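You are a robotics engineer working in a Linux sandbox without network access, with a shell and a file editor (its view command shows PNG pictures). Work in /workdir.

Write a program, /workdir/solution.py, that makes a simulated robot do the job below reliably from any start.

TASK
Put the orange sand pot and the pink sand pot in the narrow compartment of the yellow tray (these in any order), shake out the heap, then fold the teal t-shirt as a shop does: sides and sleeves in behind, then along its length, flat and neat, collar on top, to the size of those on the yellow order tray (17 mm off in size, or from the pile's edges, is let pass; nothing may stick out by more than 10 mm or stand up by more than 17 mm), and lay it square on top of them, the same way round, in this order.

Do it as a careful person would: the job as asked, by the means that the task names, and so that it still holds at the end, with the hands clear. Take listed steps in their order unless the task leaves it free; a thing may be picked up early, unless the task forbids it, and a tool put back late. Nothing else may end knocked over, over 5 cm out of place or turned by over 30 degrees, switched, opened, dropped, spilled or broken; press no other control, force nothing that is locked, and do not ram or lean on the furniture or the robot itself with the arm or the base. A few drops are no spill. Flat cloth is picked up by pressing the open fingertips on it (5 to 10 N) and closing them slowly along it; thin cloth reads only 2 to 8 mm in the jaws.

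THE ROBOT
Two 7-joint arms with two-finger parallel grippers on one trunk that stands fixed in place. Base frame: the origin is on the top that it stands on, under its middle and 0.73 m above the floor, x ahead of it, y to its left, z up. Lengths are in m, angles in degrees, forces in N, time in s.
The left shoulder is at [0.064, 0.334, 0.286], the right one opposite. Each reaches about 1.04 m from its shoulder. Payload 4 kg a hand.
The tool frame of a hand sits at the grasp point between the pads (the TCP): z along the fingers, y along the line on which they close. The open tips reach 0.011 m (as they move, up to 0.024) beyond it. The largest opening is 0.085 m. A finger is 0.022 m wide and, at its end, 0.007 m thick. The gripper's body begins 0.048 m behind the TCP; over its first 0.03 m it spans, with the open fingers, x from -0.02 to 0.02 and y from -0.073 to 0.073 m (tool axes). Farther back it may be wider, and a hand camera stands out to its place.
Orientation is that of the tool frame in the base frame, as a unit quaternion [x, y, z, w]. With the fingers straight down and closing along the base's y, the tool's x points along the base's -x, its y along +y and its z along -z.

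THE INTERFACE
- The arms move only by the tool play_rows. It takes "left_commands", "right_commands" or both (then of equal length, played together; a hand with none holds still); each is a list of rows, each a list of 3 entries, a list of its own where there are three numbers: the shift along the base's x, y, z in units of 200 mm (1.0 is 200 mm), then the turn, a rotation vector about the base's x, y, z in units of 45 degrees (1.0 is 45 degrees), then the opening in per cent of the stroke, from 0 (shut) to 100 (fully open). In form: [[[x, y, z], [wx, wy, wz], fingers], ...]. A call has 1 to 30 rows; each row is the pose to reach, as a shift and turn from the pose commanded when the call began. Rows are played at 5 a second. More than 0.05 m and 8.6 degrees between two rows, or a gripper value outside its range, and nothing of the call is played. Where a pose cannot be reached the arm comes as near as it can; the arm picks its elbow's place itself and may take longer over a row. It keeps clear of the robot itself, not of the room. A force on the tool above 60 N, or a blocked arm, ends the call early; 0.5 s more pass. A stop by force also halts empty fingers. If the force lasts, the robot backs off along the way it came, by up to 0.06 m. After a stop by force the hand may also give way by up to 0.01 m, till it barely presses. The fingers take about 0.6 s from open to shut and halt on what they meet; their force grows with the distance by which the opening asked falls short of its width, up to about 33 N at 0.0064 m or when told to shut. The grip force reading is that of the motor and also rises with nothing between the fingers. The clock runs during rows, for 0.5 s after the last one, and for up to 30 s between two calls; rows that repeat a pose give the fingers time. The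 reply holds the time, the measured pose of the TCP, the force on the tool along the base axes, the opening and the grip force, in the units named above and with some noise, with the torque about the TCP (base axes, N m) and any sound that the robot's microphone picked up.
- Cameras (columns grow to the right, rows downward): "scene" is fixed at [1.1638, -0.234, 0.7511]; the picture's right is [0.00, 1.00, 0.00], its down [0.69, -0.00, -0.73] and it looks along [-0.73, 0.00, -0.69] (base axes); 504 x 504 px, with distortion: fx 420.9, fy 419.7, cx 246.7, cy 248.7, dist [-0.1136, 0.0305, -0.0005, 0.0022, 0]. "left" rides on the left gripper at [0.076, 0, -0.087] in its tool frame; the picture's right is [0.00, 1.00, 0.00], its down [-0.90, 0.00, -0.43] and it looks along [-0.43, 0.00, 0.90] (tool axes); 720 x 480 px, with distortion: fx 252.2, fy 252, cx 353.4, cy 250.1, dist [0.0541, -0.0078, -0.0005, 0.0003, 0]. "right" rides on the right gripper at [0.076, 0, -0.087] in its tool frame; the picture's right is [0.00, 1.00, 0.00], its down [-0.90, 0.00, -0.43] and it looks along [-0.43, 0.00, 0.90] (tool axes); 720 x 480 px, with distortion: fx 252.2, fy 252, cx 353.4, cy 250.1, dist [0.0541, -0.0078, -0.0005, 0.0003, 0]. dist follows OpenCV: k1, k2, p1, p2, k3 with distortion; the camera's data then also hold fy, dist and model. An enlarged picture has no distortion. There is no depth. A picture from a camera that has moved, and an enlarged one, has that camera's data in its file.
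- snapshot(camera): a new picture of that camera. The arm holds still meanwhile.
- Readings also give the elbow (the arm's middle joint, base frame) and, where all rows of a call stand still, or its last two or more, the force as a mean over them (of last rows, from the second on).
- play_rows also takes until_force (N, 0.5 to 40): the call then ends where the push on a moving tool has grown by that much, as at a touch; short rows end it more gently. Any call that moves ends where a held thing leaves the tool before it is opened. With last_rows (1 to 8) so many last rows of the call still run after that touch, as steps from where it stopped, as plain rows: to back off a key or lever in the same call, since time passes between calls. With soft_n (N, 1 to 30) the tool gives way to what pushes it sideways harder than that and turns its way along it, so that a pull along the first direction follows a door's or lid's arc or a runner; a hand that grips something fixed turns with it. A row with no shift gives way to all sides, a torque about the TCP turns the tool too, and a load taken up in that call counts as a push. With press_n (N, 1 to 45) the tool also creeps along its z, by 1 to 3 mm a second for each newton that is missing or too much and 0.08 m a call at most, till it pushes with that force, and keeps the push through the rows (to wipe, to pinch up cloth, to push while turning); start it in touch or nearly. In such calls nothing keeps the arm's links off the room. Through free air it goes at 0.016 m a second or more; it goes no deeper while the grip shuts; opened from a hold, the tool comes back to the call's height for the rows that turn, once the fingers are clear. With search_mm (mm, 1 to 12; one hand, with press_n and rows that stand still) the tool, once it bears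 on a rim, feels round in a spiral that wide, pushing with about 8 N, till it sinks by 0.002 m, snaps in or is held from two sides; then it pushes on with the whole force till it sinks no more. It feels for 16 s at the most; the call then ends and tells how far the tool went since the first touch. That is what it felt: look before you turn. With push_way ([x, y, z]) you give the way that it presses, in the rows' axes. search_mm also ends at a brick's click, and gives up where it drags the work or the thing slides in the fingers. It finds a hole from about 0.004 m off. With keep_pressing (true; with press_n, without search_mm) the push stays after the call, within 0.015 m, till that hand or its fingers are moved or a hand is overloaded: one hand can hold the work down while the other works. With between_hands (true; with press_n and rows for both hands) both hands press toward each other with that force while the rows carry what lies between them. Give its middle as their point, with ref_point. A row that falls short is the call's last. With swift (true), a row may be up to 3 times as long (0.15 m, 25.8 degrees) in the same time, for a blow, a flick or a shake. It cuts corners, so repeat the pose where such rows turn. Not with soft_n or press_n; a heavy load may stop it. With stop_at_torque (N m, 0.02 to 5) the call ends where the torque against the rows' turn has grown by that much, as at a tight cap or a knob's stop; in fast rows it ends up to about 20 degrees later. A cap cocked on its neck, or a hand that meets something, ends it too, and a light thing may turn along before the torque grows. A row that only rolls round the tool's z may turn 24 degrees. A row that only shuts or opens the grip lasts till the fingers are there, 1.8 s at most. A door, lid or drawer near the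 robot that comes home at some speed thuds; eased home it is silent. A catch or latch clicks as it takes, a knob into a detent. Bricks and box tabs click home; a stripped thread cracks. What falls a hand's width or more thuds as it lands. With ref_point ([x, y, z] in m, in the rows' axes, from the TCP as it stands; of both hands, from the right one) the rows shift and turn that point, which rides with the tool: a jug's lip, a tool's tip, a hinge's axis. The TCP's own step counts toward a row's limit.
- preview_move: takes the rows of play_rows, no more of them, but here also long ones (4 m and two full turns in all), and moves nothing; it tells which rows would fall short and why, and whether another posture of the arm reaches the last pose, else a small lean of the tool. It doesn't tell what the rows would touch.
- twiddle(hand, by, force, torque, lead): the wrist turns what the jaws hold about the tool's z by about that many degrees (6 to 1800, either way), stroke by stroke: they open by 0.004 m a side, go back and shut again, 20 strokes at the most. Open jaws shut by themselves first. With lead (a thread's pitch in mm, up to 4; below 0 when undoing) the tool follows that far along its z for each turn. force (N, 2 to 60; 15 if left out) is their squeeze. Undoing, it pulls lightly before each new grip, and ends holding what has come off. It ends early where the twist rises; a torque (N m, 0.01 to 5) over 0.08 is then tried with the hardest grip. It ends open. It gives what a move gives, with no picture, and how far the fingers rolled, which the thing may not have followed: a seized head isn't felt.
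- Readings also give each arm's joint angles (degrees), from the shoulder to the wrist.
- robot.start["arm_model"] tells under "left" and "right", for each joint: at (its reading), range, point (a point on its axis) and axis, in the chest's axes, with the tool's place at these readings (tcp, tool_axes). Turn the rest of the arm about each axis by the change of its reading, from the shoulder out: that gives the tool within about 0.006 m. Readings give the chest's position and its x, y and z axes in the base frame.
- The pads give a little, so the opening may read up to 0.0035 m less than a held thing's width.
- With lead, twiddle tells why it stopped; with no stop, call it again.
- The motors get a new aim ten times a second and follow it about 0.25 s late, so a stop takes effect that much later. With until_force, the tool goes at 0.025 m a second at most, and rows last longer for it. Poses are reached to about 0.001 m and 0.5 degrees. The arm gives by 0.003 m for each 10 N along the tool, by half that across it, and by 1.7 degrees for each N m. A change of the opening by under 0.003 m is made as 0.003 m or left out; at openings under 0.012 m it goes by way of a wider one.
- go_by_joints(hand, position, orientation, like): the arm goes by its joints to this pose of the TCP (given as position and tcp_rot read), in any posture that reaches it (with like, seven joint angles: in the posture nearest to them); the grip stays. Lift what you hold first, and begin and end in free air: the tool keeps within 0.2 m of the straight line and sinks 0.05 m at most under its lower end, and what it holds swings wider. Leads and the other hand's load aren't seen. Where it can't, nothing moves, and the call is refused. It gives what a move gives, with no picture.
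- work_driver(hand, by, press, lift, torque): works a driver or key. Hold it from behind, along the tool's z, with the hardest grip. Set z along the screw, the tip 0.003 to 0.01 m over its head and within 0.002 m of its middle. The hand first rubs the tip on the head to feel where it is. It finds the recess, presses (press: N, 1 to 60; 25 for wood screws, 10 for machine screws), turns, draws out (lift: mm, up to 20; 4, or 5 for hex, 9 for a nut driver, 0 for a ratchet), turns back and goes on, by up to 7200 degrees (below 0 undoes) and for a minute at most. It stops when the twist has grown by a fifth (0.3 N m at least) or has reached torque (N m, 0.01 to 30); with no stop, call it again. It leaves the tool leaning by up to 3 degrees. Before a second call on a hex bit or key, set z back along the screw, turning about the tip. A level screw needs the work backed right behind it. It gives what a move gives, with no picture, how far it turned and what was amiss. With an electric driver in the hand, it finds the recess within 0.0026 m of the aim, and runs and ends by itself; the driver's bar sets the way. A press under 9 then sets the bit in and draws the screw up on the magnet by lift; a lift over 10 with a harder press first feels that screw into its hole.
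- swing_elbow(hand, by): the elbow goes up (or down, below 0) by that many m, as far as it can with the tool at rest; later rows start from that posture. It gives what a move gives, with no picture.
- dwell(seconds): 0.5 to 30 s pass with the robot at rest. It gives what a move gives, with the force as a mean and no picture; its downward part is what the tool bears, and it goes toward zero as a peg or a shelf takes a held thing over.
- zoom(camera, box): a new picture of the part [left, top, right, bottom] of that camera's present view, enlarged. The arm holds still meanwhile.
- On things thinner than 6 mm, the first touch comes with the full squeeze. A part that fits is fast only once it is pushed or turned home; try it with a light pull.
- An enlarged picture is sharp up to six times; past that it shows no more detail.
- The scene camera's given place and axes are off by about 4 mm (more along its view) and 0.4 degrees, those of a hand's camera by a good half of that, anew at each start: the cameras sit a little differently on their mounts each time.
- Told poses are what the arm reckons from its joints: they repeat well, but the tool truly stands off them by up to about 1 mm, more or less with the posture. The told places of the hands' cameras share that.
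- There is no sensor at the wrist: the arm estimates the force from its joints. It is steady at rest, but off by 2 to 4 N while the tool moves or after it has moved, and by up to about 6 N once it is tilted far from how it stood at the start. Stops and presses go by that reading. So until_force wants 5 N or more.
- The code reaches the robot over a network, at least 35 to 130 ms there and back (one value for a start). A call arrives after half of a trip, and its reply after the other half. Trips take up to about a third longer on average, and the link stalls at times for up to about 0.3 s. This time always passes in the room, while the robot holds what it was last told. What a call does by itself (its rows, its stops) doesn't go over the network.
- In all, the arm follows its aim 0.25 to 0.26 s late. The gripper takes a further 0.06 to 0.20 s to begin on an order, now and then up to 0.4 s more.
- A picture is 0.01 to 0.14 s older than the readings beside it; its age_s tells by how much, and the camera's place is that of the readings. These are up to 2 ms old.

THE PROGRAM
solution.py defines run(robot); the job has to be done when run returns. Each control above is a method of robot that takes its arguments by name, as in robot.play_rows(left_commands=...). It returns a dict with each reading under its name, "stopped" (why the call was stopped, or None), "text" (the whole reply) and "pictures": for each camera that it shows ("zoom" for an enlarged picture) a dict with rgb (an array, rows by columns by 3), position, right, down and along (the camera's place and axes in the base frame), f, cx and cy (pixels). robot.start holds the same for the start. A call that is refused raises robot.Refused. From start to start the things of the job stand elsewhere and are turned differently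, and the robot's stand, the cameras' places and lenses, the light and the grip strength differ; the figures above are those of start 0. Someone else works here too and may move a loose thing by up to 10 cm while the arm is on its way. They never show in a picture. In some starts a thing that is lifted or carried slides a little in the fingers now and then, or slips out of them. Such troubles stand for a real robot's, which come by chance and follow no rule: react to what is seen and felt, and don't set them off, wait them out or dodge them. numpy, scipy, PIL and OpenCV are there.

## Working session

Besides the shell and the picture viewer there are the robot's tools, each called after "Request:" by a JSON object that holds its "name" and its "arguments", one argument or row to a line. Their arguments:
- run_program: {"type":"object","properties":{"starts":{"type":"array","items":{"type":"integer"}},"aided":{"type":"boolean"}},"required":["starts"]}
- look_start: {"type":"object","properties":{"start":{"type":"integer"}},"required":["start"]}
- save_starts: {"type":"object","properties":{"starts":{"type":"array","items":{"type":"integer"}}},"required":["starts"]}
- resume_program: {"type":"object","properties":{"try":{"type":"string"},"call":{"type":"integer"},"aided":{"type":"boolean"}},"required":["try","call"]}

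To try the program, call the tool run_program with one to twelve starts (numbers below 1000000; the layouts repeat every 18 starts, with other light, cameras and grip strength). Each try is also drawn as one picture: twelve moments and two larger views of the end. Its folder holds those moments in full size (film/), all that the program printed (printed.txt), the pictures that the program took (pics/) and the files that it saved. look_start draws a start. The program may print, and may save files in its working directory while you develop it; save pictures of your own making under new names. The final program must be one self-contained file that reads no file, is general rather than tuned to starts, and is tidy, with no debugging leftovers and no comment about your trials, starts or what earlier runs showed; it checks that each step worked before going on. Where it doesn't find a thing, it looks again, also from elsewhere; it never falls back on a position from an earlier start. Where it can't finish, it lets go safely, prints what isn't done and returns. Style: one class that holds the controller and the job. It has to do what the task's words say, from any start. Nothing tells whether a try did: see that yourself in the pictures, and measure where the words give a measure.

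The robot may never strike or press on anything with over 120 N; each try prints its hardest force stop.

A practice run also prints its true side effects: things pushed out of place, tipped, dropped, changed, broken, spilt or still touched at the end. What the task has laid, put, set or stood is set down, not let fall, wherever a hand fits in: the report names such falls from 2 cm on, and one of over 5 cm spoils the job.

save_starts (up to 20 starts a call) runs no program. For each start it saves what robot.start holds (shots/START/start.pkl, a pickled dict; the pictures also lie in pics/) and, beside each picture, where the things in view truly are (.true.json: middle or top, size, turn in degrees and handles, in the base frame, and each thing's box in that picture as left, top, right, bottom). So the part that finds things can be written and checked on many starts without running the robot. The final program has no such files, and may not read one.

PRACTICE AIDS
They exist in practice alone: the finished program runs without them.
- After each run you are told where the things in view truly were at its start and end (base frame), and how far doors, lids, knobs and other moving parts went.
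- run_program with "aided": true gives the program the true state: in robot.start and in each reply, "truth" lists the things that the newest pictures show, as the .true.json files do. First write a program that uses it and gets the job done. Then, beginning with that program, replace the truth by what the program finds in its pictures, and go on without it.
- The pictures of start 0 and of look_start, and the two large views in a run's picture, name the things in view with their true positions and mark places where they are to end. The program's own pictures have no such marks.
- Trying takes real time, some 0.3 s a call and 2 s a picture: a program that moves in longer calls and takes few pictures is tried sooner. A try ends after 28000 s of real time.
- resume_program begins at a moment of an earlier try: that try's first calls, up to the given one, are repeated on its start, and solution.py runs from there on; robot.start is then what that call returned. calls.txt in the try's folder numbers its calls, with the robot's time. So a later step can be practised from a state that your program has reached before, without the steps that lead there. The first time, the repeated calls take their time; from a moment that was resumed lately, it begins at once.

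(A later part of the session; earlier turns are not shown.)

```bash
cd /workdir/dev; sed -n 303,313p main.py; cat tray.py; cat real.py; cat ids.py | cut -c1-200 | head -30; cat sm.py hm.py sv3.py vm.py
```

```text
            both, total, missing = (cv2.countNonZero(m) for m in (drawn & cloth, drawn, drawn & bare))
            return both / (area + missing + 0.3 * (total - both - missing))

        def refine(fit):
            fit, best = np.array(fit), overlap(fit)
            axes = np.eye(len(fit))[:5] * np.array([1, 1, 5, 5, 1, 0, 0])[:len(fit)]
            ways = list(axes) + [a + sign * b for i, a in enumerate(axes) for b in axes[:i] for sign in (1, -1)]
            for step in (0.012, 0.005, 0.002):
                before = 0
                while best > before:
                    before = best

    # ---------------------------------------------------------------- tray and pots

    @staticmethod
    def blueness(view):
        return np.where(view.sum(-1) > 10, view[..., 2] / (view[..., 0] + 1), 1)

    @staticmethod
    def box(points, way):
        """Middle and size of the box round some points, along a way and across it."""
        local = points / way
        low, high = (complex(f(local.real), f(local.imag)) for f in (np.min, np.max))
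        return (low + high) / 2 * way, high - low + CELL * (0.5 + 0.5j)

    def tray_in(self, picture):
        """The tray and the pile on it, if a picture shows all of both."""
        view = self.top_view(picture, TRAY_RIM)
        tray = self.largest((self.blueness(view) < 0.72).astype(np.uint8))
        top = self.teal(self.top_view(picture, PILE_EDGE)) & cv2.dilate(tray, disc(3))
        pile = self.largest(top)
        if pile.sum() * CELL ** 2 < 0.02 or (cv2.dilate(tray, disc(1)) & (view.sum(-1) <= 10)).any():
            return None
        corners = places(cv2.boxPoints(cv2.minAreaRect(cv2.findNonZero(tray))))
        way = unit(max(corners[1:3] - corners[:2], key=abs))
        middle, size = self.box(places(cv2.findNonZero(tray)), way)
        at, extent = self.box(places(cv2.findNonZero(pile)), way)
        way *= np.sign(((at - middle) / way).real)
        printed = places(cv2.findNonZero(pile & (1 - top))).mean()
        return (SimpleNamespace(at=middle, way=way, size=size, near=corners.real.min(),
                                narrow=middle - way * (size.real / 2 - NARROW_FROM_END)),
                SimpleNamespace(at=at, size=extent, top=PILE_TOP, collar=way * np.sign(((at - printed) / way).real)))

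    def lids_in(self, picture):
        """Where a picture shows the white lids of upright pots."""
        view = self.top_view(picture, POT)
        blue, seen = self.blueness(view), view[..., 0] > 10
        white = (blue > 1.22) & (blue < 1.85) & (view[..., 0] > 0.45 * np.median(view[..., 0][seen]))
        radius = np.hypot(*np.mgrid[-16:17, -16:17]) * CELL / (POT / 2)
        core, lid, round_it = (cv2.filter2D(mask.astype(np.float32), -1, part / part.sum()) for mask, part in (
            (white, radius < 0.85), (white, radius < 1.1), (white | ~seen, (radius > 1.2) & (radius < 1.45))))
        count, patches = cv2.connectedComponents(((core > 0.93) & (round_it < 0.4)).astype(np.uint8))
        fits = [(lid - 0.5 * round_it) * (patches == k) for k in range(1, count)]
        return [places(np.argwhere(fit > fit.max() - 0.04)[:, ::-1]).mean() for fit in fits]

    def see_tray(self):
        """Find the tray and the pile, looking again from elsewhere if need be. Gives the picture."""
        for at in (self.tray.at - 0.05 if self.tray else 0.69 - 0.16j, 0.6 - 0.2j, 0.72 - 0.02j, 0.55 + 0.1j):
            picture = self.look('right', at, 0.40, 10)
            found = self.tray_in(picture)
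            if found:
                self.tray, self.pile = found
                return picture
        raise Failed('the yellow tray with its pile is nowhere to be seen')

    def stowed(self, lid):
        local = (lid - self.tray.narrow) / self.tray.way
        return abs(local.real) < NARROW_FROM_END - 0.02 and abs(local.imag) < self.tray.size.imag / 2 - 0.015

    def put_pots(self):
        for attempt in range(10):
            lids = self.lids_in(self.see_tray())
            stowed = [lid for lid in lids if self.stowed(lid)]
            if len(stowed) == 2:
                return
            loose = [lid for lid in lids if not self.stowed(lid)]
            for at in (0.48 - 0.2j, 0.5 - 0.36j, 0.45 + 0.1j):
                loose = loose or [lid for lid in self.lids_in(self.look('right', at)) if not self.stowed(lid)]
            if not loose:
                raise Failed('a sand pot is nowhere to be seen')
            inward = 1j * self.tray.way * np.sign((1j * self.tray.way).real)
            mouth = self.tray.narrow - inward * (self.tray.size.imag / 2 + POT)
            slot = self.tray.narrow + inward * 0.045 * (-1 if any(((lid - self.tray.narrow) / inward).real > 0 for lid in stowed) else 1)
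            if self.take_pot(min(loose, key=lambda lid: abs(lid - mouth)), inward):
                self.set_pot(mouth, slot, inward)
        raise Failed('the sand pots are not both in the narrow compartment')

    def take_pot(self, at, closing):
        """Come down round a pot in steps, making sure after each that it still stands there."""
        yaw = degrees(closing) + 90
        for z, leeway in ((0.12, 0.05), (POT + 0.012, 0.01), (0.011, 0.008)):
            self.move({'right': dict(at=at, z=z, yaw=yaw, grip=90)}, **(dict(until_force=7) if z < POT else dict(rest=1)))
            if self.now['stopped']:
                break
            lids = sorted(self.lids_in(self.picture('right', 0.6)), key=lambda lid: abs(lid - at))
            if not lids or abs(lids[0] - at) > leeway or self.stowed(lids[0]):
                break
            at = lids[0]
            if z > 0.1 and len(lids) > 1 and abs(lids[1] - at) < 0.11 and not self.stowed(lids[1]):
                yaw = (degrees(lids[1] - at) - 45) % 180 + 45
        else:
            self.move({'right': dict(grip=0)})
            if abs(self.now['right_finger_gap'] - POT) < 0.006:
                return True
            self.move({'right': dict(grip=90)})
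        self.move({'right': dict(z=0.12)})
        return False

    def set_pot(self, mouth, slot, along):
        """Carry the pot just clear of the rim into the compartment, and set it down."""
        grasp = self.pose('right')[1].real
        self.move({'right': dict(z=grasp + 0.006)}, {'right': dict(at=mouth, z=grasp + 0.008, yaw=degrees(along) + 90)},
                  {'right': dict(z=grasp + TRAY_RIM + 0.009)}, step=0.03)
        if self.now['right_finger_gap'] > POT / 2:
            self.move({'right': dict(at=slot)}, step=0.03)
        if self.now['right_finger_gap'] > POT / 2:
            self.move({'right': dict(z=grasp + TRAY_FLOOR - 0.001)}, until_force=15)
        self.move({'right': dict(grip=72)})
        self.move({'right': dict(z=0.12)})

def run(robot):
    import traceback
    s = Dev(robot)
    me = IDS[tuple(s.thing('orange sand pot')['centre'][:2])]
    s.V = variant(me); s.log(me, s.V)
    try:
        s.ready('right', 180); s.ready('left', 90)
        s.put_pots(); s.log('POTS DONE', s.tray, s.pile)
        shirt, fit = s.spread(); s.log('SPREAD DONE')
        s.fold(shirt, fit); s.log('PILE DONE')
        s.final('laid'); s.pat(); s.final('patted')
    except Exception:
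        s.say(traceback.format_exc()[-300:])
    s.say('done')
IDS = {(0.52, -0.274): 0, (0.499, -0.229): 1, (0.507, -0.277): 2, (0.491, -0.239): 3, (0.517, -0.236): 4, (0.506, -0.22): 5, (0.518, -0.224): 6, (0.5, -0.242): 7, (0.523, -0.281): 8, (0.502, -0.249): 
import sys,re,ast,glob,numpy as np
run=sys.argv[1]; keys=sys.argv[3].split(',') if len(sys.argv)>3 else []
for k in sys.argv[2].split(','):
    L=open(f'/workdir/runs/{run}_start{k}/log.txt').read().split('\n')
    V=eval(L[0][L[0].index('{'):])
    print('==',k,{a:V[a] for a in keys},''.join(l.split()[-1][0] for l in L if '] pass' in l),[l[:140] for l in L if 'SHORT' in l or 'slipped' in l][:2])
    t=None
    for l in L:
        if '] truth' in l:
            t=eval(l[l.index('{'):l.rindex('}')+1]); t['z']=l.split()[-1]
        if '] strip' in l:
            m=re.search(r'strip \((.*?)\) (\S+) len (\S+) widths (.*)',l); top=complex(m[1]); d=np.exp(1j*np.radians(float(m[2]))); w=eval(m[4])
            c=[((complex(*p[:2])-top)/d,p[2]) for p in t['own_corners']]
            print(f'   L {m[3]} W {min(w)}-{max(w)} top {t["top_z"]} mean {t["z"]} hem/sleeve',' '.join(f'({1e3*a.real:.0f},{1e3*a.imag:.0f},{1e3*z:.0f})' for a,z in c))
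# stereo height maps of the final views: python3 hm.py 013 5,2 "[(-4,-3),(-2,-1)]" cols
import sys,glob,cv2,json,numpy as np,re
res=0.001
def view(f,X,z):
    c=json.load(open(f[:-3]+'json')); r=np.stack([X.real,X.imag,0*X.real+z],-1)-c['position']; d=r@c['along']
    return cv2.remap(cache.setdefault(f,cv2.imread(f).astype('f')),(c['cx']+c['f']*(r@c['right'])/d).astype('f'),(c['cy']+c['f']*(r@c['down'])/d).astype('f'),cv2.INTER_CUBIC)
cache={}
def heights(fs,X,zs):
    cost=[]
    for z in zs:
        vs=[]
        for f in fs:
            g=np.log(view(f,X,z).sum(-1).clip(1)+10); g=cv2.GaussianBlur(g,(0,0),1.0)-cv2.GaussianBlur(g,(0,0),4)
            vs.append(g/np.sqrt(cv2.GaussianBlur(g*g,(0,0),4)+1e-6))
        cost.append(cv2.GaussianBlur(np.var(vs,0).astype('f'),(0,0),5))
    cost=np.array(cost); return zs[cost.argmin(0)],cost.min(0)
if __name__=='__main__':
    run,ks,sl,n=sys.argv[1],sys.argv[2].split(','),sys.argv[3],int(sys.argv[4]); ims=[]
    for k in ks:
        D=f'/workdir/runs/{run}_start{k}'
        fs=[f for f in sorted(glob.glob(D+'/pics/*_zoom.png')) if json.load(open(f[:-3]+'json'))['position'][2]<0.6]
        m=re.search(r'at=np.complex128\(([^)]*)\), size=[^,]*, top.*?collar=np.complex128\(([^)]*)\)',open(D+'/log.txt').read())
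        at,c=complex(m[1]),complex(m[2])
        a,b=np.meshgrid(np.arange(-.13,.13,res),np.arange(-.15,.15,res),indexing='ij'); X=at+c*(b-1j*a)
        for g in eval(sl):
            G=[fs[i] for i in g]; Z,C=heights(G,X,np.arange(0.0,0.095,0.001))
            im=view(G[-1],X,0.06); im=cv2.convertScaleAbs(im,alpha=190/np.percentile(im[...,2],90))
            hm=cv2.applyColorMap(np.clip((Z-0.046)/0.04*255,0,255).astype('B'),cv2.COLORMAP_TURBO)
            for i in (im,hm): cv2.rectangle(i,(150-114,130-94),(150+114,130+94),(0,0,255),1)
            cv2.putText(im,f'{k} med {np.median(Z[50:210,50:250]):.3f}',(3,14),0,0.45,(0,0,255),1); ims.append(np.hstack([im,hm]))
    while len(ims)%n: ims.append(ims[0]*0)
    cv2.imwrite('/tmp/m.png',np.vstack([np.hstack(ims[i:i+n]) for i in range(0,len(ims),n)]))
# scene zooms, per start in a block: python3 sv3.py 015 0,1 H "[-5,-4]" cols
import cv2,glob,numpy as np,json,sys
run,ks,H,sl,n=sys.argv[1],sys.argv[2].split(','),int(sys.argv[3]),eval(sys.argv[4]),int(sys.argv[5]); rows=[]
for k in ks:
    fs=[f for f in sorted(glob.glob(f'/workdir/runs/{run}_start{k}/pics/*_zoom.png')) if json.load(open(f[:-3]+'json'))['position'][2]>0.6]
    ims=[cv2.resize(cv2.imread(fs[i]),(H,H),interpolation=cv2.INTER_AREA) if len(fs)>=abs(i) else np.zeros((H,H,3),'B') for i in sl]
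    cv2.putText(ims[0],str(k),(3,18),0,0.7,(0,255,255),2); rows.append(np.hstack(ims))
while len(rows)%n: rows.append(rows[0]*0)
cv2.imwrite('/tmp/m.png',np.vstack([np.hstack(rows[i:i+n]) for i in range(0,len(rows),n)]))
import sys,glob,cv2,numpy as np
run=sys.argv[1]; ks=sys.argv[2].split(','); H=int(sys.argv[3]) if len(sys.argv)>3 else 200
skip=sys.argv[4] if len(sys.argv)>4 else ''
W=1900; rows=[]
for k in ks:
    fs=sorted(glob.glob(f'/workdir/runs/{run}_start{k}/v*.png'))
    if skip: fs=eval('fs['+skip+']')
    ims=[]
    for f in fs:
        im=cv2.imread(f); im=cv2.resize(im,(int(im.shape[1]*H/im.shape[0]),H),interpolation=cv2.INTER_AREA)
        cv2.putText(im,f'{k}:{f[-6:-4]}',(3,H-4),0,0.45,(0,255,255),1); ims.append(im)
    cur=[]
    for im in ims:
        if sum(i.shape[1] for i in cur)+im.shape[1]>W: rows.append(np.hstack(cur)); cur=[]
        cur.append(im)
    if cur: rows.append(np.hstack(cur))
W=max(r.shape[1] for r in rows)
cv2.imwrite('/tmp/m.png',np.vstack([np.pad(r,((0,2),(0,W-r.shape[1]),(0,0))) for r in rows]))
```

```bash
cd /workdir/dev; python3 sm.py 016 0,1,4,5,6,11,14,16,2,3,7,8 narrow,high,depth,carry,press,inset,g4 | cut -c1-260
```

```text
== 0 {'narrow': (0.066, 0.078), 'high': 0.135, 'depth': 0.07, 'carry': 65, 'press': 0, 'inset': 0.022, 'g4': 40} hs ["[341.9 3046s] !! SHORT stopped in row 3 (left hand): the held thing left the tool; the commanded pose is now the measured one {'left': {'at'"]
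   L 0.441 W 0.162-0.178 top 0.025 mean 0.008 hem/sleeve (431,-39,2) (421,47,2) (76,-35,8) (119,68,4)
   L 0.363 W 0.162-0.18 top 0.039 mean 0.01 hem/sleeve (282,-37,7) (315,42,2) (78,-36,7) (118,68,3)
   L 0.235 W 0.177-0.197 top 0.04 mean 0.015 hem/sleeve (60,-26,12) (93,55,19) (77,-29,21) (91,43,21)
== 1 {'narrow': (0.058, 0.074), 'high': 0.14, 'depth': 0.07, 'carry': 65, 'press': 0, 'inset': 0.01, 'g4': 40} hshshs []
   L 0.432 W 0.172-0.19 top 0.032 mean 0.008 hem/sleeve (414,-63,2) (416,65,2) (100,-45,17) (83,52,1)
   L 0.352 W 0.172-0.184 top 0.037 mean 0.01 hem/sleeve (277,-55,5) (291,51,5) (101,-46,16) (83,51,1)
   L 0.241 W 0.201-0.208 top 0.038 mean 0.015 hem/sleeve (53,-41,17) (99,79,19) (84,-19,31) (62,28,3)
== 4 {'narrow': (0.066, 0.078), 'high': 0.135, 'depth': 0.07, 'carry': 65, 'press': 3, 'inset': 0.035, 'g4': 0} hs []
   L 0.442 W 0.166-0.186 top 0.024 mean 0.009 hem/sleeve (425,-13,2) (427,27,4) (112,-35,15) (115,51,1)
   L 0.367 W 0.168-0.186 top 0.038 mean 0.011 hem/sleeve (285,-19,6) (302,45,1) (112,-34,14) (114,52,1)
   L 0.236 W 0.2-0.214 top 0.045 mean 0.018 hem/sleeve (98,-25,25) (85,49,22) (93,-16,26) (100,9,15)
== 5 {'narrow': (0.058, 0.074), 'high': 0.135, 'depth': 0.07, 'carry': 65, 'press': 0, 'inset': 0.018, 'g4': 28} hshs []
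   L 0.438 W 0.17-0.178 top 0.026 mean 0.008 hem/sleeve (426,-63,2) (434,30,2) (121,-57,9) (96,54,2)
   L 0.361 W 0.172-0.178 top 0.035 mean 0.01 hem/sleeve (286,-46,12) (273,24,7) (123,-56,9) (97,54,2)
   L 0.226 W 0.186-0.202 top 0.042 mean 0.016 hem/sleeve (63,-45,18) (97,35,19) (105,-38,22) (60,33,6)
== 6 {'narrow': (0.066, 0.078), 'high': 0.14, 'depth': 0.075, 'carry': 70, 'press': 0, 'inset': 0.012, 'g4': 50} hshs []
   L 0.44 W 0.166-0.174 top 0.027 mean 0.008 hem/sleeve (423,-55,2) (422,37,2) (111,-55,16) (91,66,1)
   L 0.365 W 0.168-0.178 top 0.03 mean 0.009 hem/sleeve (281,-48,9) (285,41,4) (113,-54,16) (92,66,1)
   L 0.232 W 0.175-0.193 top 0.039 mean 0.015 hem/sleeve (60,-44,19) (105,61,22) (112,-46,32) (88,52,21)
== 11 {'narrow': (0.058, 0.074), 'high': 0.135, 'depth': 0.075, 'carry': 70, 'press': 5, 'inset': 0.04, 'g4': 40} hs []
   L 0.431 W 0.164-0.172 top 0.031 mean 0.008 hem/sleeve (425,-58,2) (420,68,2) (99,-48,11) (95,65,1)
   L 0.373 W 0.162-0.186 top 0.047 mean 0.01 hem/sleeve (275,-60,7) (340,81,2) (102,-47,11) (101,66,1)
   L 0.225 W 0.173-0.215 top 0.042 mean 0.017 hem/sleeve (55,-53,21) (81,99,13) (77,-25,29) (41,20,5)
== 14 {'narrow': (0.066, 0.078), 'high': 0.135, 'depth': 0.075, 'carry': 70, 'press': 0, 'inset': 0.022, 'g4': 40} hs []
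   L 0.437 W 0.168-0.184 top 0.028 mean 0.009 hem/sleeve (434,-50,1) (430,40,2) (113,-33,21) (112,46,4)
   L 0.357 W 0.173-0.189 top 0.032 mean 0.011 hem/sleeve (291,-67,1) (276,37,8) (116,-33,20) (112,44,3)
   L 0.224 W 0.186-0.208 top 0.04 mean 0.017 hem/sleeve (58,-54,16) (60,53,17) (86,-18,32) (82,23,19)
== 16 {'narrow': (0.058, 0.074), 'high': 0.14, 'depth': 0.075, 'carry': 70, 'press': 0, 'inset': 0.01, 'g4': 40} hs []
   L 0.441 W 0.164-0.18 top 0.032 mean 0.009 hem/sleeve (430,-31,2) (430,58,2) (113,-25,19) (95,55,1)
   L 0.36 W 0.174-0.184 top 0.035 mean 0.01 hem/sleeve (301,-39,2) (295,64,2) (114,-26,18) (94,54,1)
   L 0.222 W 0.188-0.21 top 0.042 mean 0.017 hem/sleeve (54,-42,13) (59,60,15) (78,-6,30) (77,23,16)
== 2 {'narrow': (0.066, 0.078), 'high': 0.135, 'depth': 0.072, 'carry': 80, 'press': 3, 'inset': 0.035, 'g4': 0} hshs []
   L 0.435 W 0.154-0.168 top 0.028 mean 0.009 hem/sleeve (432,-59,2) (423,20,2) (79,-15,9) (108,75,1)
   L 0.351 W 0.158-0.172 top 0.035 mean 0.011 hem/sleeve (307,-67,2) (276,22,3) (82,-17,9) (110,75,1)
   L 0.226 W 0.173-0.203 top 0.043 mean 0.016 hem/sleeve (52,-46,13) (85,33,21) (65,2,23) (54,28,5)
== 3 {'narrow': (0.058, 0.074), 'high': 0.135, 'depth': 0.072, 'carry': 80, 'press': 0, 'inset': 0.018, 'g4': 28} hs []
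   L 0.445 W 0.172-0.188 top 0.025 mean 0.008 hem/sleeve (442,-46,2) (430,51,2) (100,-45,12) (108,65,2)
   L 0.352 W 0.172-0.19 top 0.029 mean 0.009 hem/sleeve (273,-52,5) (276,45,4) (99,-45,12) (106,64,2)
   L 0.226 W 0.188-0.222 top 0.044 mean 0.016 hem/sleeve (67,-39,17) (71,55,13) (83,-28,26) (42,9,2)
== 7 {'narrow': (0.066, 0.078), 'high': 0.14, 'depth': 0.072, 'carry': 80, 'press': 0, 'inset': 0.012, 'g4': 50} hs []
   L 0.443 W 0.15-0.17 top 0.029 mean 0.009 hem/sleeve (414,-67,2) (433,10,2) (105,-56,5) (94,56,1)
   L 0.36 W 0.166-0.172 top 0.036 mean 0.011 hem/sleeve (289,-71,15) (299,30,2) (105,-57,5) (94,54,1)
   L 0.22 W 0.174-0.192 top 0.047 mean 0.018 hem/sleeve (72,-73,10) (80,23,12) (78,-61,32) (63,30,8)
== 8 {'narrow': (0.058, 0.074), 'high': 0.135, 'depth': 0.072, 'carry': 80, 'press': 5, 'inset': 0.04, 'g4': 40} hs []
   L 0.438 W 0.172-0.18 top 0.024 mean 0.008 hem/sleeve (429,-41,2) (417,59,2) (94,-52,5) (100,60,1)
   L 0.358 W 0.17-0.184 top 0.033 mean 0.01 hem/sleeve (277,-56,11) (300,41,2) (96,-52,5) (101,61,1)
   L 0.218 W 0.189-0.211 top 0.045 mean 0.017 hem/sleeve (63,-61,12) (71,51,22) (63,-26,17) (71,35,17)
```

```bash
cd /workdir/dev; python3 sv3.py 016 6,11,14,16,2,3,7,8 235 "[-5,-4,-3,-2]" 2; cp /tmp/m.png /tmp/a.png; python3 hm.py 016 6,11,14,16,2,3,7,8 "[(-4,-3),(-2,-1)]" 2; cp /tmp/m.png /tmp/b.png; for k in 0 1 4 5 6 11 14 16 2 3 7 8; do echo $k $(grep "pack held\|fold held\|drawn" ../runs/016_start$k/log.txt | grep -o "gap [0-9.]*" | tr '\n' ' '); done
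```

```text
0 gap 0.0078 gap 0.007 gap 0.0033 gap 0.0048 gap 0.0033 gap 0.0019
1 gap 0.0092 gap 0.0088 gap 0.0024 gap 0.0028 gap 0.0024 gap 0.0028
4 gap 0.0065 gap 0.0084 gap 0.0 gap 0.0
5 gap 0.0092 gap 0.0068 gap 0.0041 gap 0.002 gap 0.0041 gap 0.002
6 gap 0.012 gap 0.0076 gap 0.0076 gap 0.0061 gap 0.0071 gap 0.0061
11 gap 0.008 gap 0.008 gap 0.034 gap 0.0359
14 gap 0.0121 gap 0.0117 gap 0.0059 gap 0.0062 gap 0.0055 gap 0.0055
16 gap 0.0111 gap 0.0108 gap 0.0065 gap 0.0065 gap 0.0065 gap 0.0059
2 gap 0.0083 gap 0.0099 gap 0.0 gap 0.0
3 gap 0.0092 gap 0.0112 gap 0.002 gap 0.0036 gap 0.002 gap 0.0036
7 gap 0.0108 gap 0.0076 gap 0.0068 gap 0.0076 gap 0.0064 gap 0.0068
8 gap 0.0118 gap 0.0107 gap 0.0344 gap 0.0355
```

View /tmp/a.png

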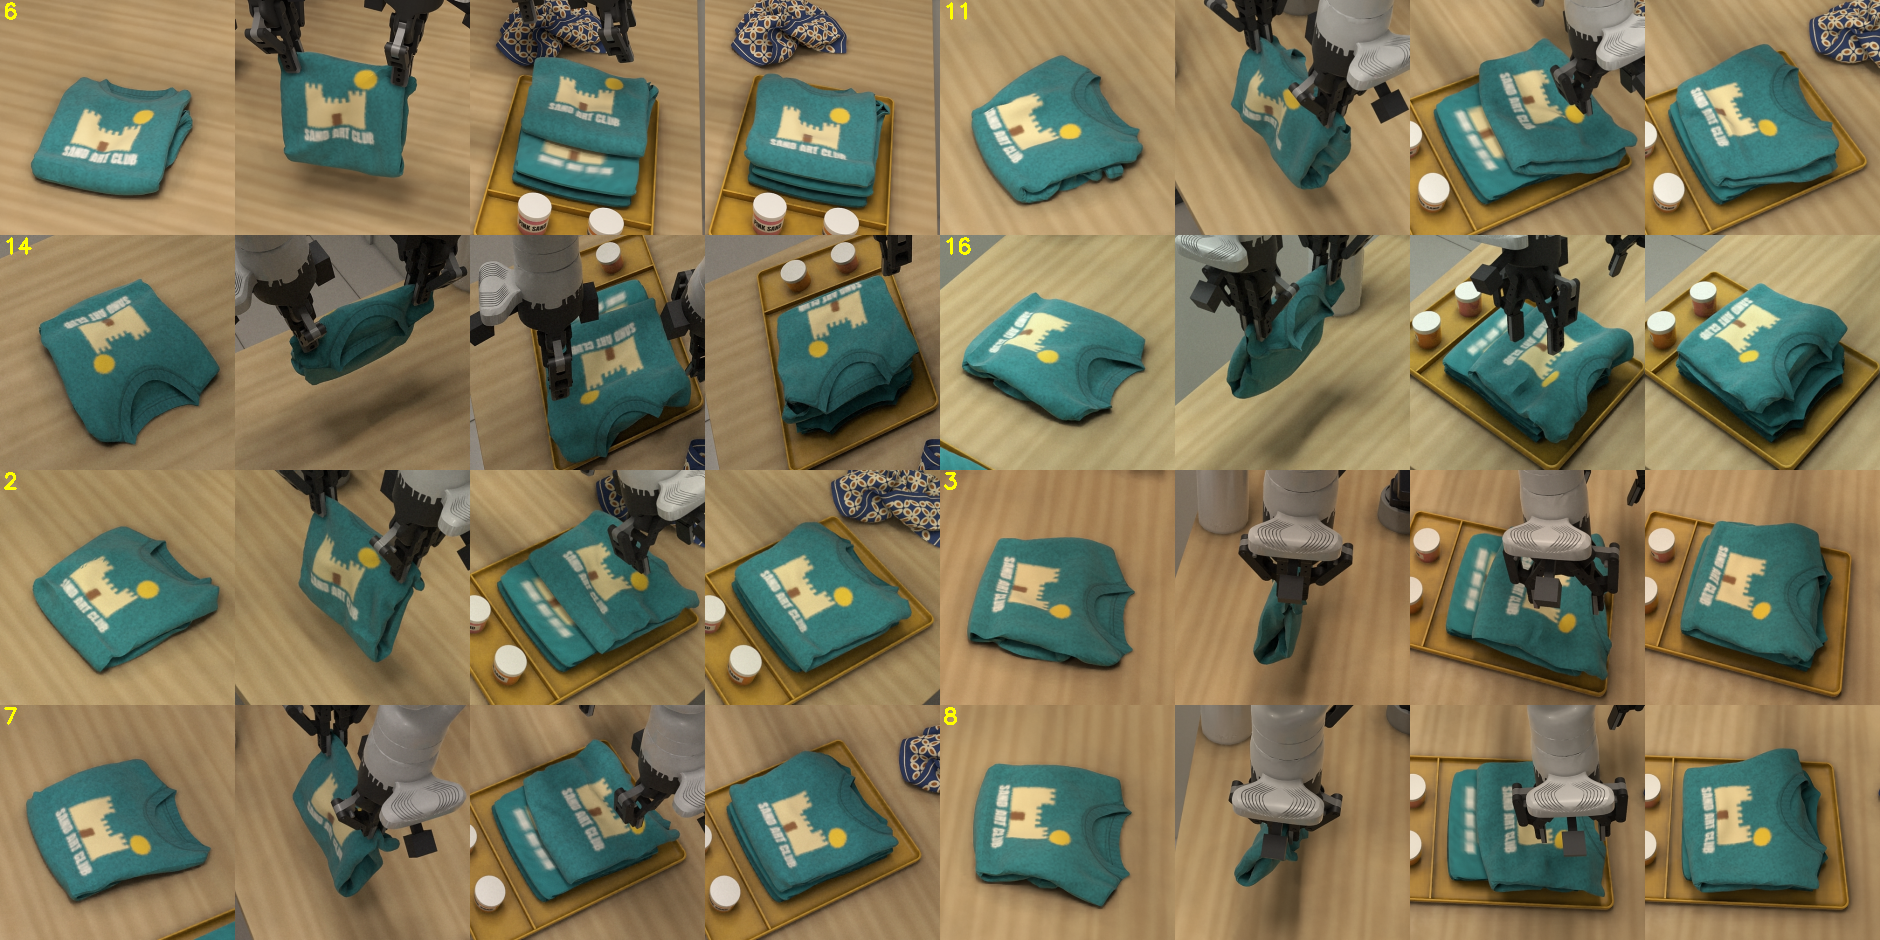

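View /tmp/b.png

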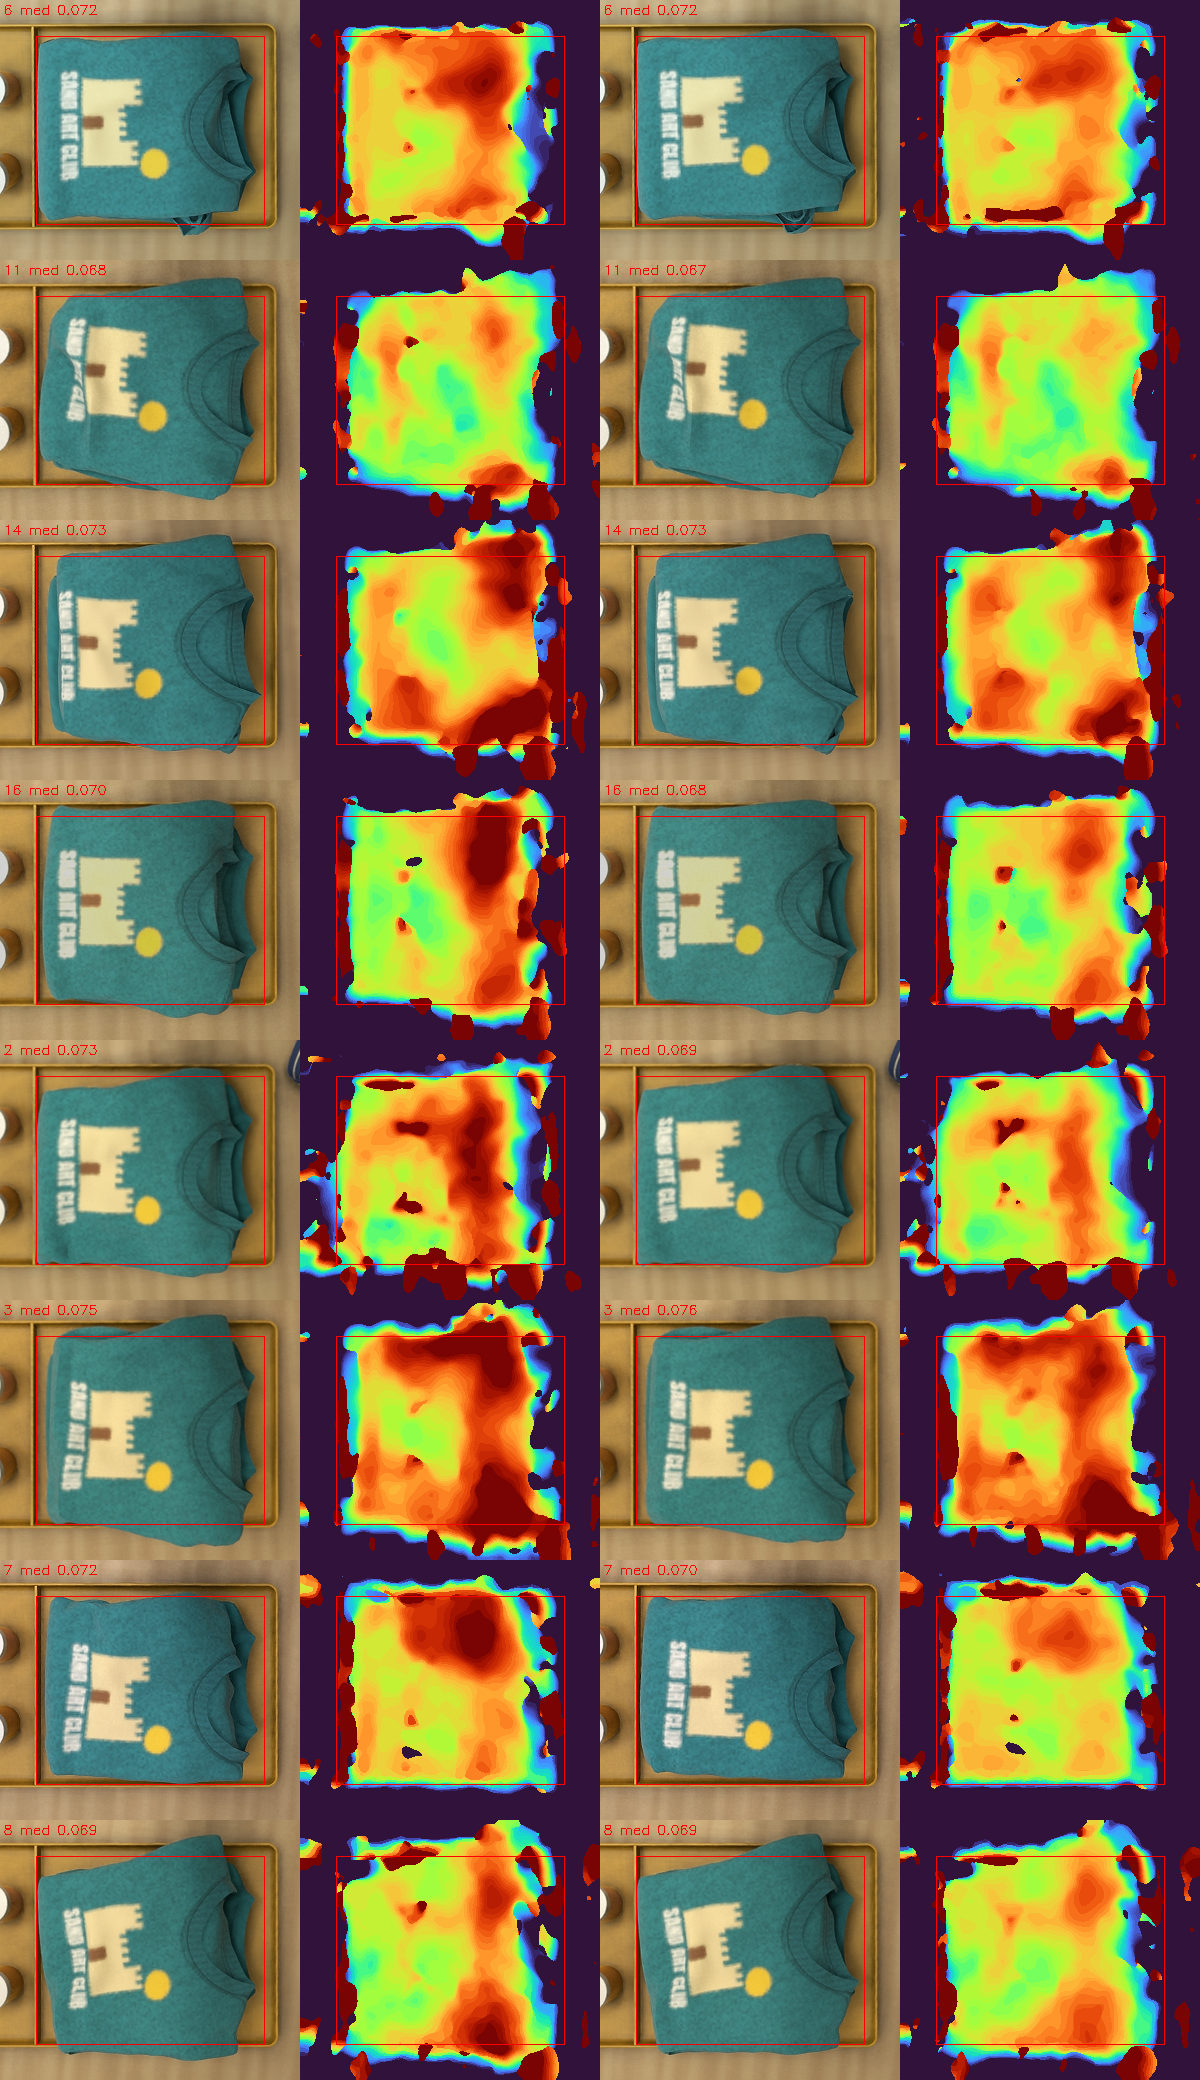

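```bash
cd /workdir/dev; grep "laid\|patted" ../runs/016_start7/log.txt | cut -c1-900; for k in 0 1 4 5 6 11 14 16 2 3 7 8; do echo $k $(grep "laid\|patted" ../runs/016_start$k/log.txt | grep -o "'top_z': [0-9.]*" | tr '\n' ' '); grep "] strip" ../runs/016_start$k/log.txt | sed 's/.*strip/   /' ; done
```

```text
[342.6 3232s] laid {'name': 'teal t-shirt', 'centre': [0.682, -0.135, 0.063], 'corners': [[0.767, -0.224, 0.048], [0.77, -0.033, 0.064], [0.592, -0.059, 0.055], [0.6, -0.229, 0.061]], 'top_z': 0.092, 'own_corners': [[0.607, -0.088, 0.069], [0.708, -0.07, 0.061], [0.618, -0.104, 0.085], [0.705, -0.072, 0.069]], 'lies_open': 0.24, 'neck': [0.7, -0.046, 0.048]}
[358.8 3304s] patted {'name': 'teal t-shirt', 'centre': [0.68, -0.135, 0.06], 'corners': [[0.767, -0.224, 0.047], [0.767, -0.031, 0.063], [0.588, -0.052, 0.054], [0.6, -0.231, 0.058]], 'top_z': 0.083, 'own_corners': [[0.604, -0.086, 0.061], [0.707, -0.07, 0.06], [0.614, -0.103, 0.076], [0.703, -0.072, 0.065]], 'lies_open': 0.24, 'neck': [0.697, -0.044, 0.047]}
0 'top_z': 0.083 'top_z': 0.081
    (0.395+0.357j) -90.3 len 0.441 widths [0.164, 0.164, 0.166, 0.162, 0.164, 0.166, 0.166, 0.168, 0.172, 0.176, 0.176, 0.176, 0.178]
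    (0.386+0.276j) -88.8 len 0.363 widths [0.162, 0.164, 0.166, 0.162, 0.164, 0.168, 0.17, 0.172, 0.174, 0.18]
    (0.373-0.034j) -84.4 len 0.235 widths [0.181, 0.187, 0.197, 0.189, 0.18, 0.177]
1 'top_z': 0.085 'top_z': 0.082
    (0.397+0.366j) -91.0 len 0.432 widths [0.176, 0.178, 0.178, 0.174, 0.172, 0.174, 0.174, 0.174, 0.176, 0.176, 0.174, 0.18, 0.19]
    (0.389+0.281j) -90.3 len 0.352 widths [0.178, 0.18, 0.178, 0.174, 0.172, 0.174, 0.174, 0.178, 0.178, 0.184]
    (0.361-0.005j) -81.3 len 0.241 widths [0.201, 0.208, 0.203, 0.203, 0.207, 0.205]
4 'top_z': 0.087 'top_z': 0.08
    (0.396+0.366j) -90.9 len 0.442 widths [0.166, 0.178, 0.18, 0.186, 0.186, 0.186, 0.186, 0.184, 0.184, 0.182, 0.178, 0.172, 0.168]
    (0.39+0.286j) -90.8 len 0.367 widths [0.168, 0.176, 0.182, 0.184, 0.186, 0.186, 0.184, 0.186, 0.184, 0.186, 0.178]
    (0.388-0.032j) -91.9 len 0.236 widths [0.202, 0.214, 0.212, 0.206, 0.204, 0.2]
5 'top_z': 0.087 'top_z': 0.082
    (0.397+0.359j) -90.1 len 0.438 widths [0.17, 0.17, 0.172, 0.172, 0.174, 0.176, 0.174, 0.174, 0.172, 0.174, 0.178, 0.178, 0.17]
    (0.411+0.275j) -92.6 len 0.361 widths [0.172, 0.172, 0.174, 0.174, 0.176, 0.178, 0.178, 0.178, 0.172, 0.178]
    (0.382-0.023j) -89.7 len 0.226 widths [0.202, 0.202, 0.196, 0.19, 0.186, 0.188]
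6 'top_z': 0.085 'top_z': 0.08
    (0.394+0.365j) -89.8 len 0.44 widths [0.168, 0.168, 0.168, 0.166, 0.166, 0.168, 0.17, 0.17, 0.172, 0.172, 0.174, 0.172, 0.166]
    (0.382+0.281j) -88.1 len 0.365 widths [0.168, 0.168, 0.17, 0.168, 0.168, 0.168, 0.17, 0.174, 0.178, 0.178]
    (0.381-0.035j) -85.6 len 0.232 widths [0.175, 0.193, 0.189, 0.183, 0.177, 0.179]
11 'top_z': 0.088 'top_z': 0.087
    (0.4+0.365j) -90.5 len 0.431 widths [0.164, 0.168, 0.17, 0.168, 0.164, 0.166, 0.168, 0.166, 0.168, 0.172, 0.172, 0.17, 0.164]
    (0.4+0.289j) -90.3 len 0.373 widths [0.164, 0.168, 0.17, 0.168, 0.166, 0.166, 0.164, 0.162, 0.164, 0.18, 0.186]
    (0.378-0.051j) -84.1 len 0.225 widths [0.213, 0.215, 0.209, 0.187, 0.176, 0.173]
14 'top_z': 0.099 'top_z': 0.093
    (0.403+0.366j) -91.4 len 0.437 widths [0.17, 0.17, 0.172, 0.172, 0.172, 0.172, 0.17, 0.168, 0.17, 0.178, 0.18, 0.184, 0.182]
    (0.413+0.284j) -93.4 len 0.357 widths [0.173, 0.175, 0.177, 0.175, 0.176, 0.175, 0.177, 0.175, 0.182, 0.189]
    (0.381-0.013j) -90.3 len 0.224 widths [0.206, 0.208, 0.202, 0.192, 0.186, 0.186]
16 'top_z': 0.092 'top_z': 0.082
    (0.384+0.363j) -89.4 len 0.441 widths [0.176, 0.178, 0.178, 0.176, 0.176, 0.18, 0.178, 0.178, 0.178, 0.176, 0.176, 0.17, 0.164]
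    (0.38+0.28j) -88.8 len 0.36 widths [0.174, 0.178, 0.178, 0.178, 0.178, 0.18, 0.18, 0.18, 0.18, 0.184]
    (0.396-0.037j) -90.4 len 0.222 widths [0.206, 0.21, 0.204, 0.196, 0.194, 0.188]
2 'top_z': 0.088 'top_z': 0.083
    (0.394+0.362j) -89.3 len 0.435 widths [0.158, 0.164, 0.166, 0.166, 0.166, 0.168, 0.168, 0.168, 0.166, 0.162, 0.158, 0.156, 0.154]
    (0.402+0.282j) -90.8 len 0.351 widths [0.158, 0.164, 0.168, 0.168, 0.168, 0.17, 0.172, 0.172, 0.17, 0.166]
    (0.373-0.024j) -85.3 len 0.226 widths [0.203, 0.203, 0.193, 0.187, 0.181, 0.173]
3 'top_z': 0.094 'top_z': 0.09
    (0.397+0.37j) -91.3 len 0.445 widths [0.172, 0.172, 0.172, 0.172, 0.174, 0.174, 0.176, 0.182, 0.184, 0.184, 0.184, 0.188, 0.188]
    (0.397+0.282j) -91.8 len 0.352 widths [0.172, 0.172, 0.174, 0.172, 0.174, 0.176, 0.178, 0.182, 0.188, 0.19]
    (0.373-0.002j) -88.0 len 0.226 widths [0.222, 0.222, 0.214, 0.202, 0.2, 0.188]
7 'top_z': 0.092 'top_z': 0.083
    (0.386+0.358j) -88.6 len 0.443 widths [0.168, 0.168, 0.168, 0.168, 0.168, 0.17, 0.17, 0.166, 0.164, 0.158, 0.156, 0.15, 0.154]
    (0.391+0.273j) -89.6 len 0.36 widths [0.168, 0.166, 0.166, 0.168, 0.168, 0.172, 0.172, 0.17, 0.168, 0.166]
    (0.392-0.043j) -90.3 len 0.22 widths [0.192, 0.19, 0.186, 0.182, 0.178, 0.174]
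8 'top_z': 0.088 'top_z': 0.079
    (0.39+0.363j) -89.6 len 0.438 widths [0.172, 0.174, 0.174, 0.176, 0.176, 0.176, 0.178, 0.178, 0.18, 0.178, 0.178, 0.178, 0.18]
    (0.386+0.28j) -89.4 len 0.358 widths [0.17, 0.176, 0.178, 0.178, 0.174, 0.178, 0.178, 0.18, 0.182, 0.184]
    (0.396-0.037j) -94.8 len 0.218 widths [0.211, 0.209, 0.203, 0.195, 0.189, 0.191]
```

```bash
cd /workdir/dev; python3 sv3.py 016 6,14,16,3,7,8 310 "[0,1,2]" 2; ls ../runs/016_start7 ../runs/016_start7/film; cat ../runs/016_start7/calls.txt | tail -60 | cut -c1-100
```

```text
../runs/016_start7:
calls.txt
film
film.png
log.txt
pics
printed.txt
solution.py
v01.png
v02.png
v03.png
v04.png
v05.png
v06.png
v07.png
v08.png
v09.png
v10.png
v11.png

../runs/016_start7/film:
00_0s.png
01_21s.png
02_47s.png
03_66s.png
04_87s.png
05_106s.png
06_141s.png
07_170s.png
08_206s.png
09_257s.png
10_320s.png
11_359s.png
110 241.2 s play_rows
111 244.5 s play_rows
112 246.0 s play_rows
113 248.2 s play_rows
114 251.0 s play_rows
115 251.0 s zoom
116 253.2 s go_by_joints
117 257.1 s go_by_joints
118 259.5 s play_rows
119 260.6 s play_rows
120 261.8 s play_rows
121 267.4 s play_rows
122 270.5 s play_rows
123 270.5 s zoom
124 272.5 s play_rows
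125 273.7 s play_rows
126 275.4 s play_rows
127 279.7 s play_rows
128 286.0 s play_rows
129 286.0 s zoom
130 286.8 s play_rows
131 288.4 s play_rows
132 288.4 s zoom
133 288.5 s zoom
134 290.8 s go_by_joints
135 299.5 s go_by_joints
136 302.6 s play_rows
137 303.8 s play_rows
138 304.9 s play_rows
139 308.3 s play_rows
140 310.3 s play_rows
141 310.3 s zoom
142 312.9 s play_rows
143 315.7 s play_rows
144 317.1 s play_rows
145 318.4 s play_rows
146 318.4 s zoom
147 320.4 s play_rows
148 321.7 s play_rows
149 322.8 s play_rows
150 328.4 s play_rows
151 330.5 s play_rows
152 332.9 s play_rows
153 334.8 s play_rows
154 338.3 s play_rows
155 340.3 s play_rows
156 340.3 s zoom
157 341.2 s play_rows
158 342.6 s play_rows
159 342.6 s zoom
160 342.7 s zoom
161 350.1 s play_rows
162 352.8 s play_rows
163 353.6 s play_rows
164 356.1 s play_rows
165 356.1 s zoom
166 356.9 s play_rows
167 358.8 s play_rows
168 358.9 s zoom
169 358.9 s zoom
```

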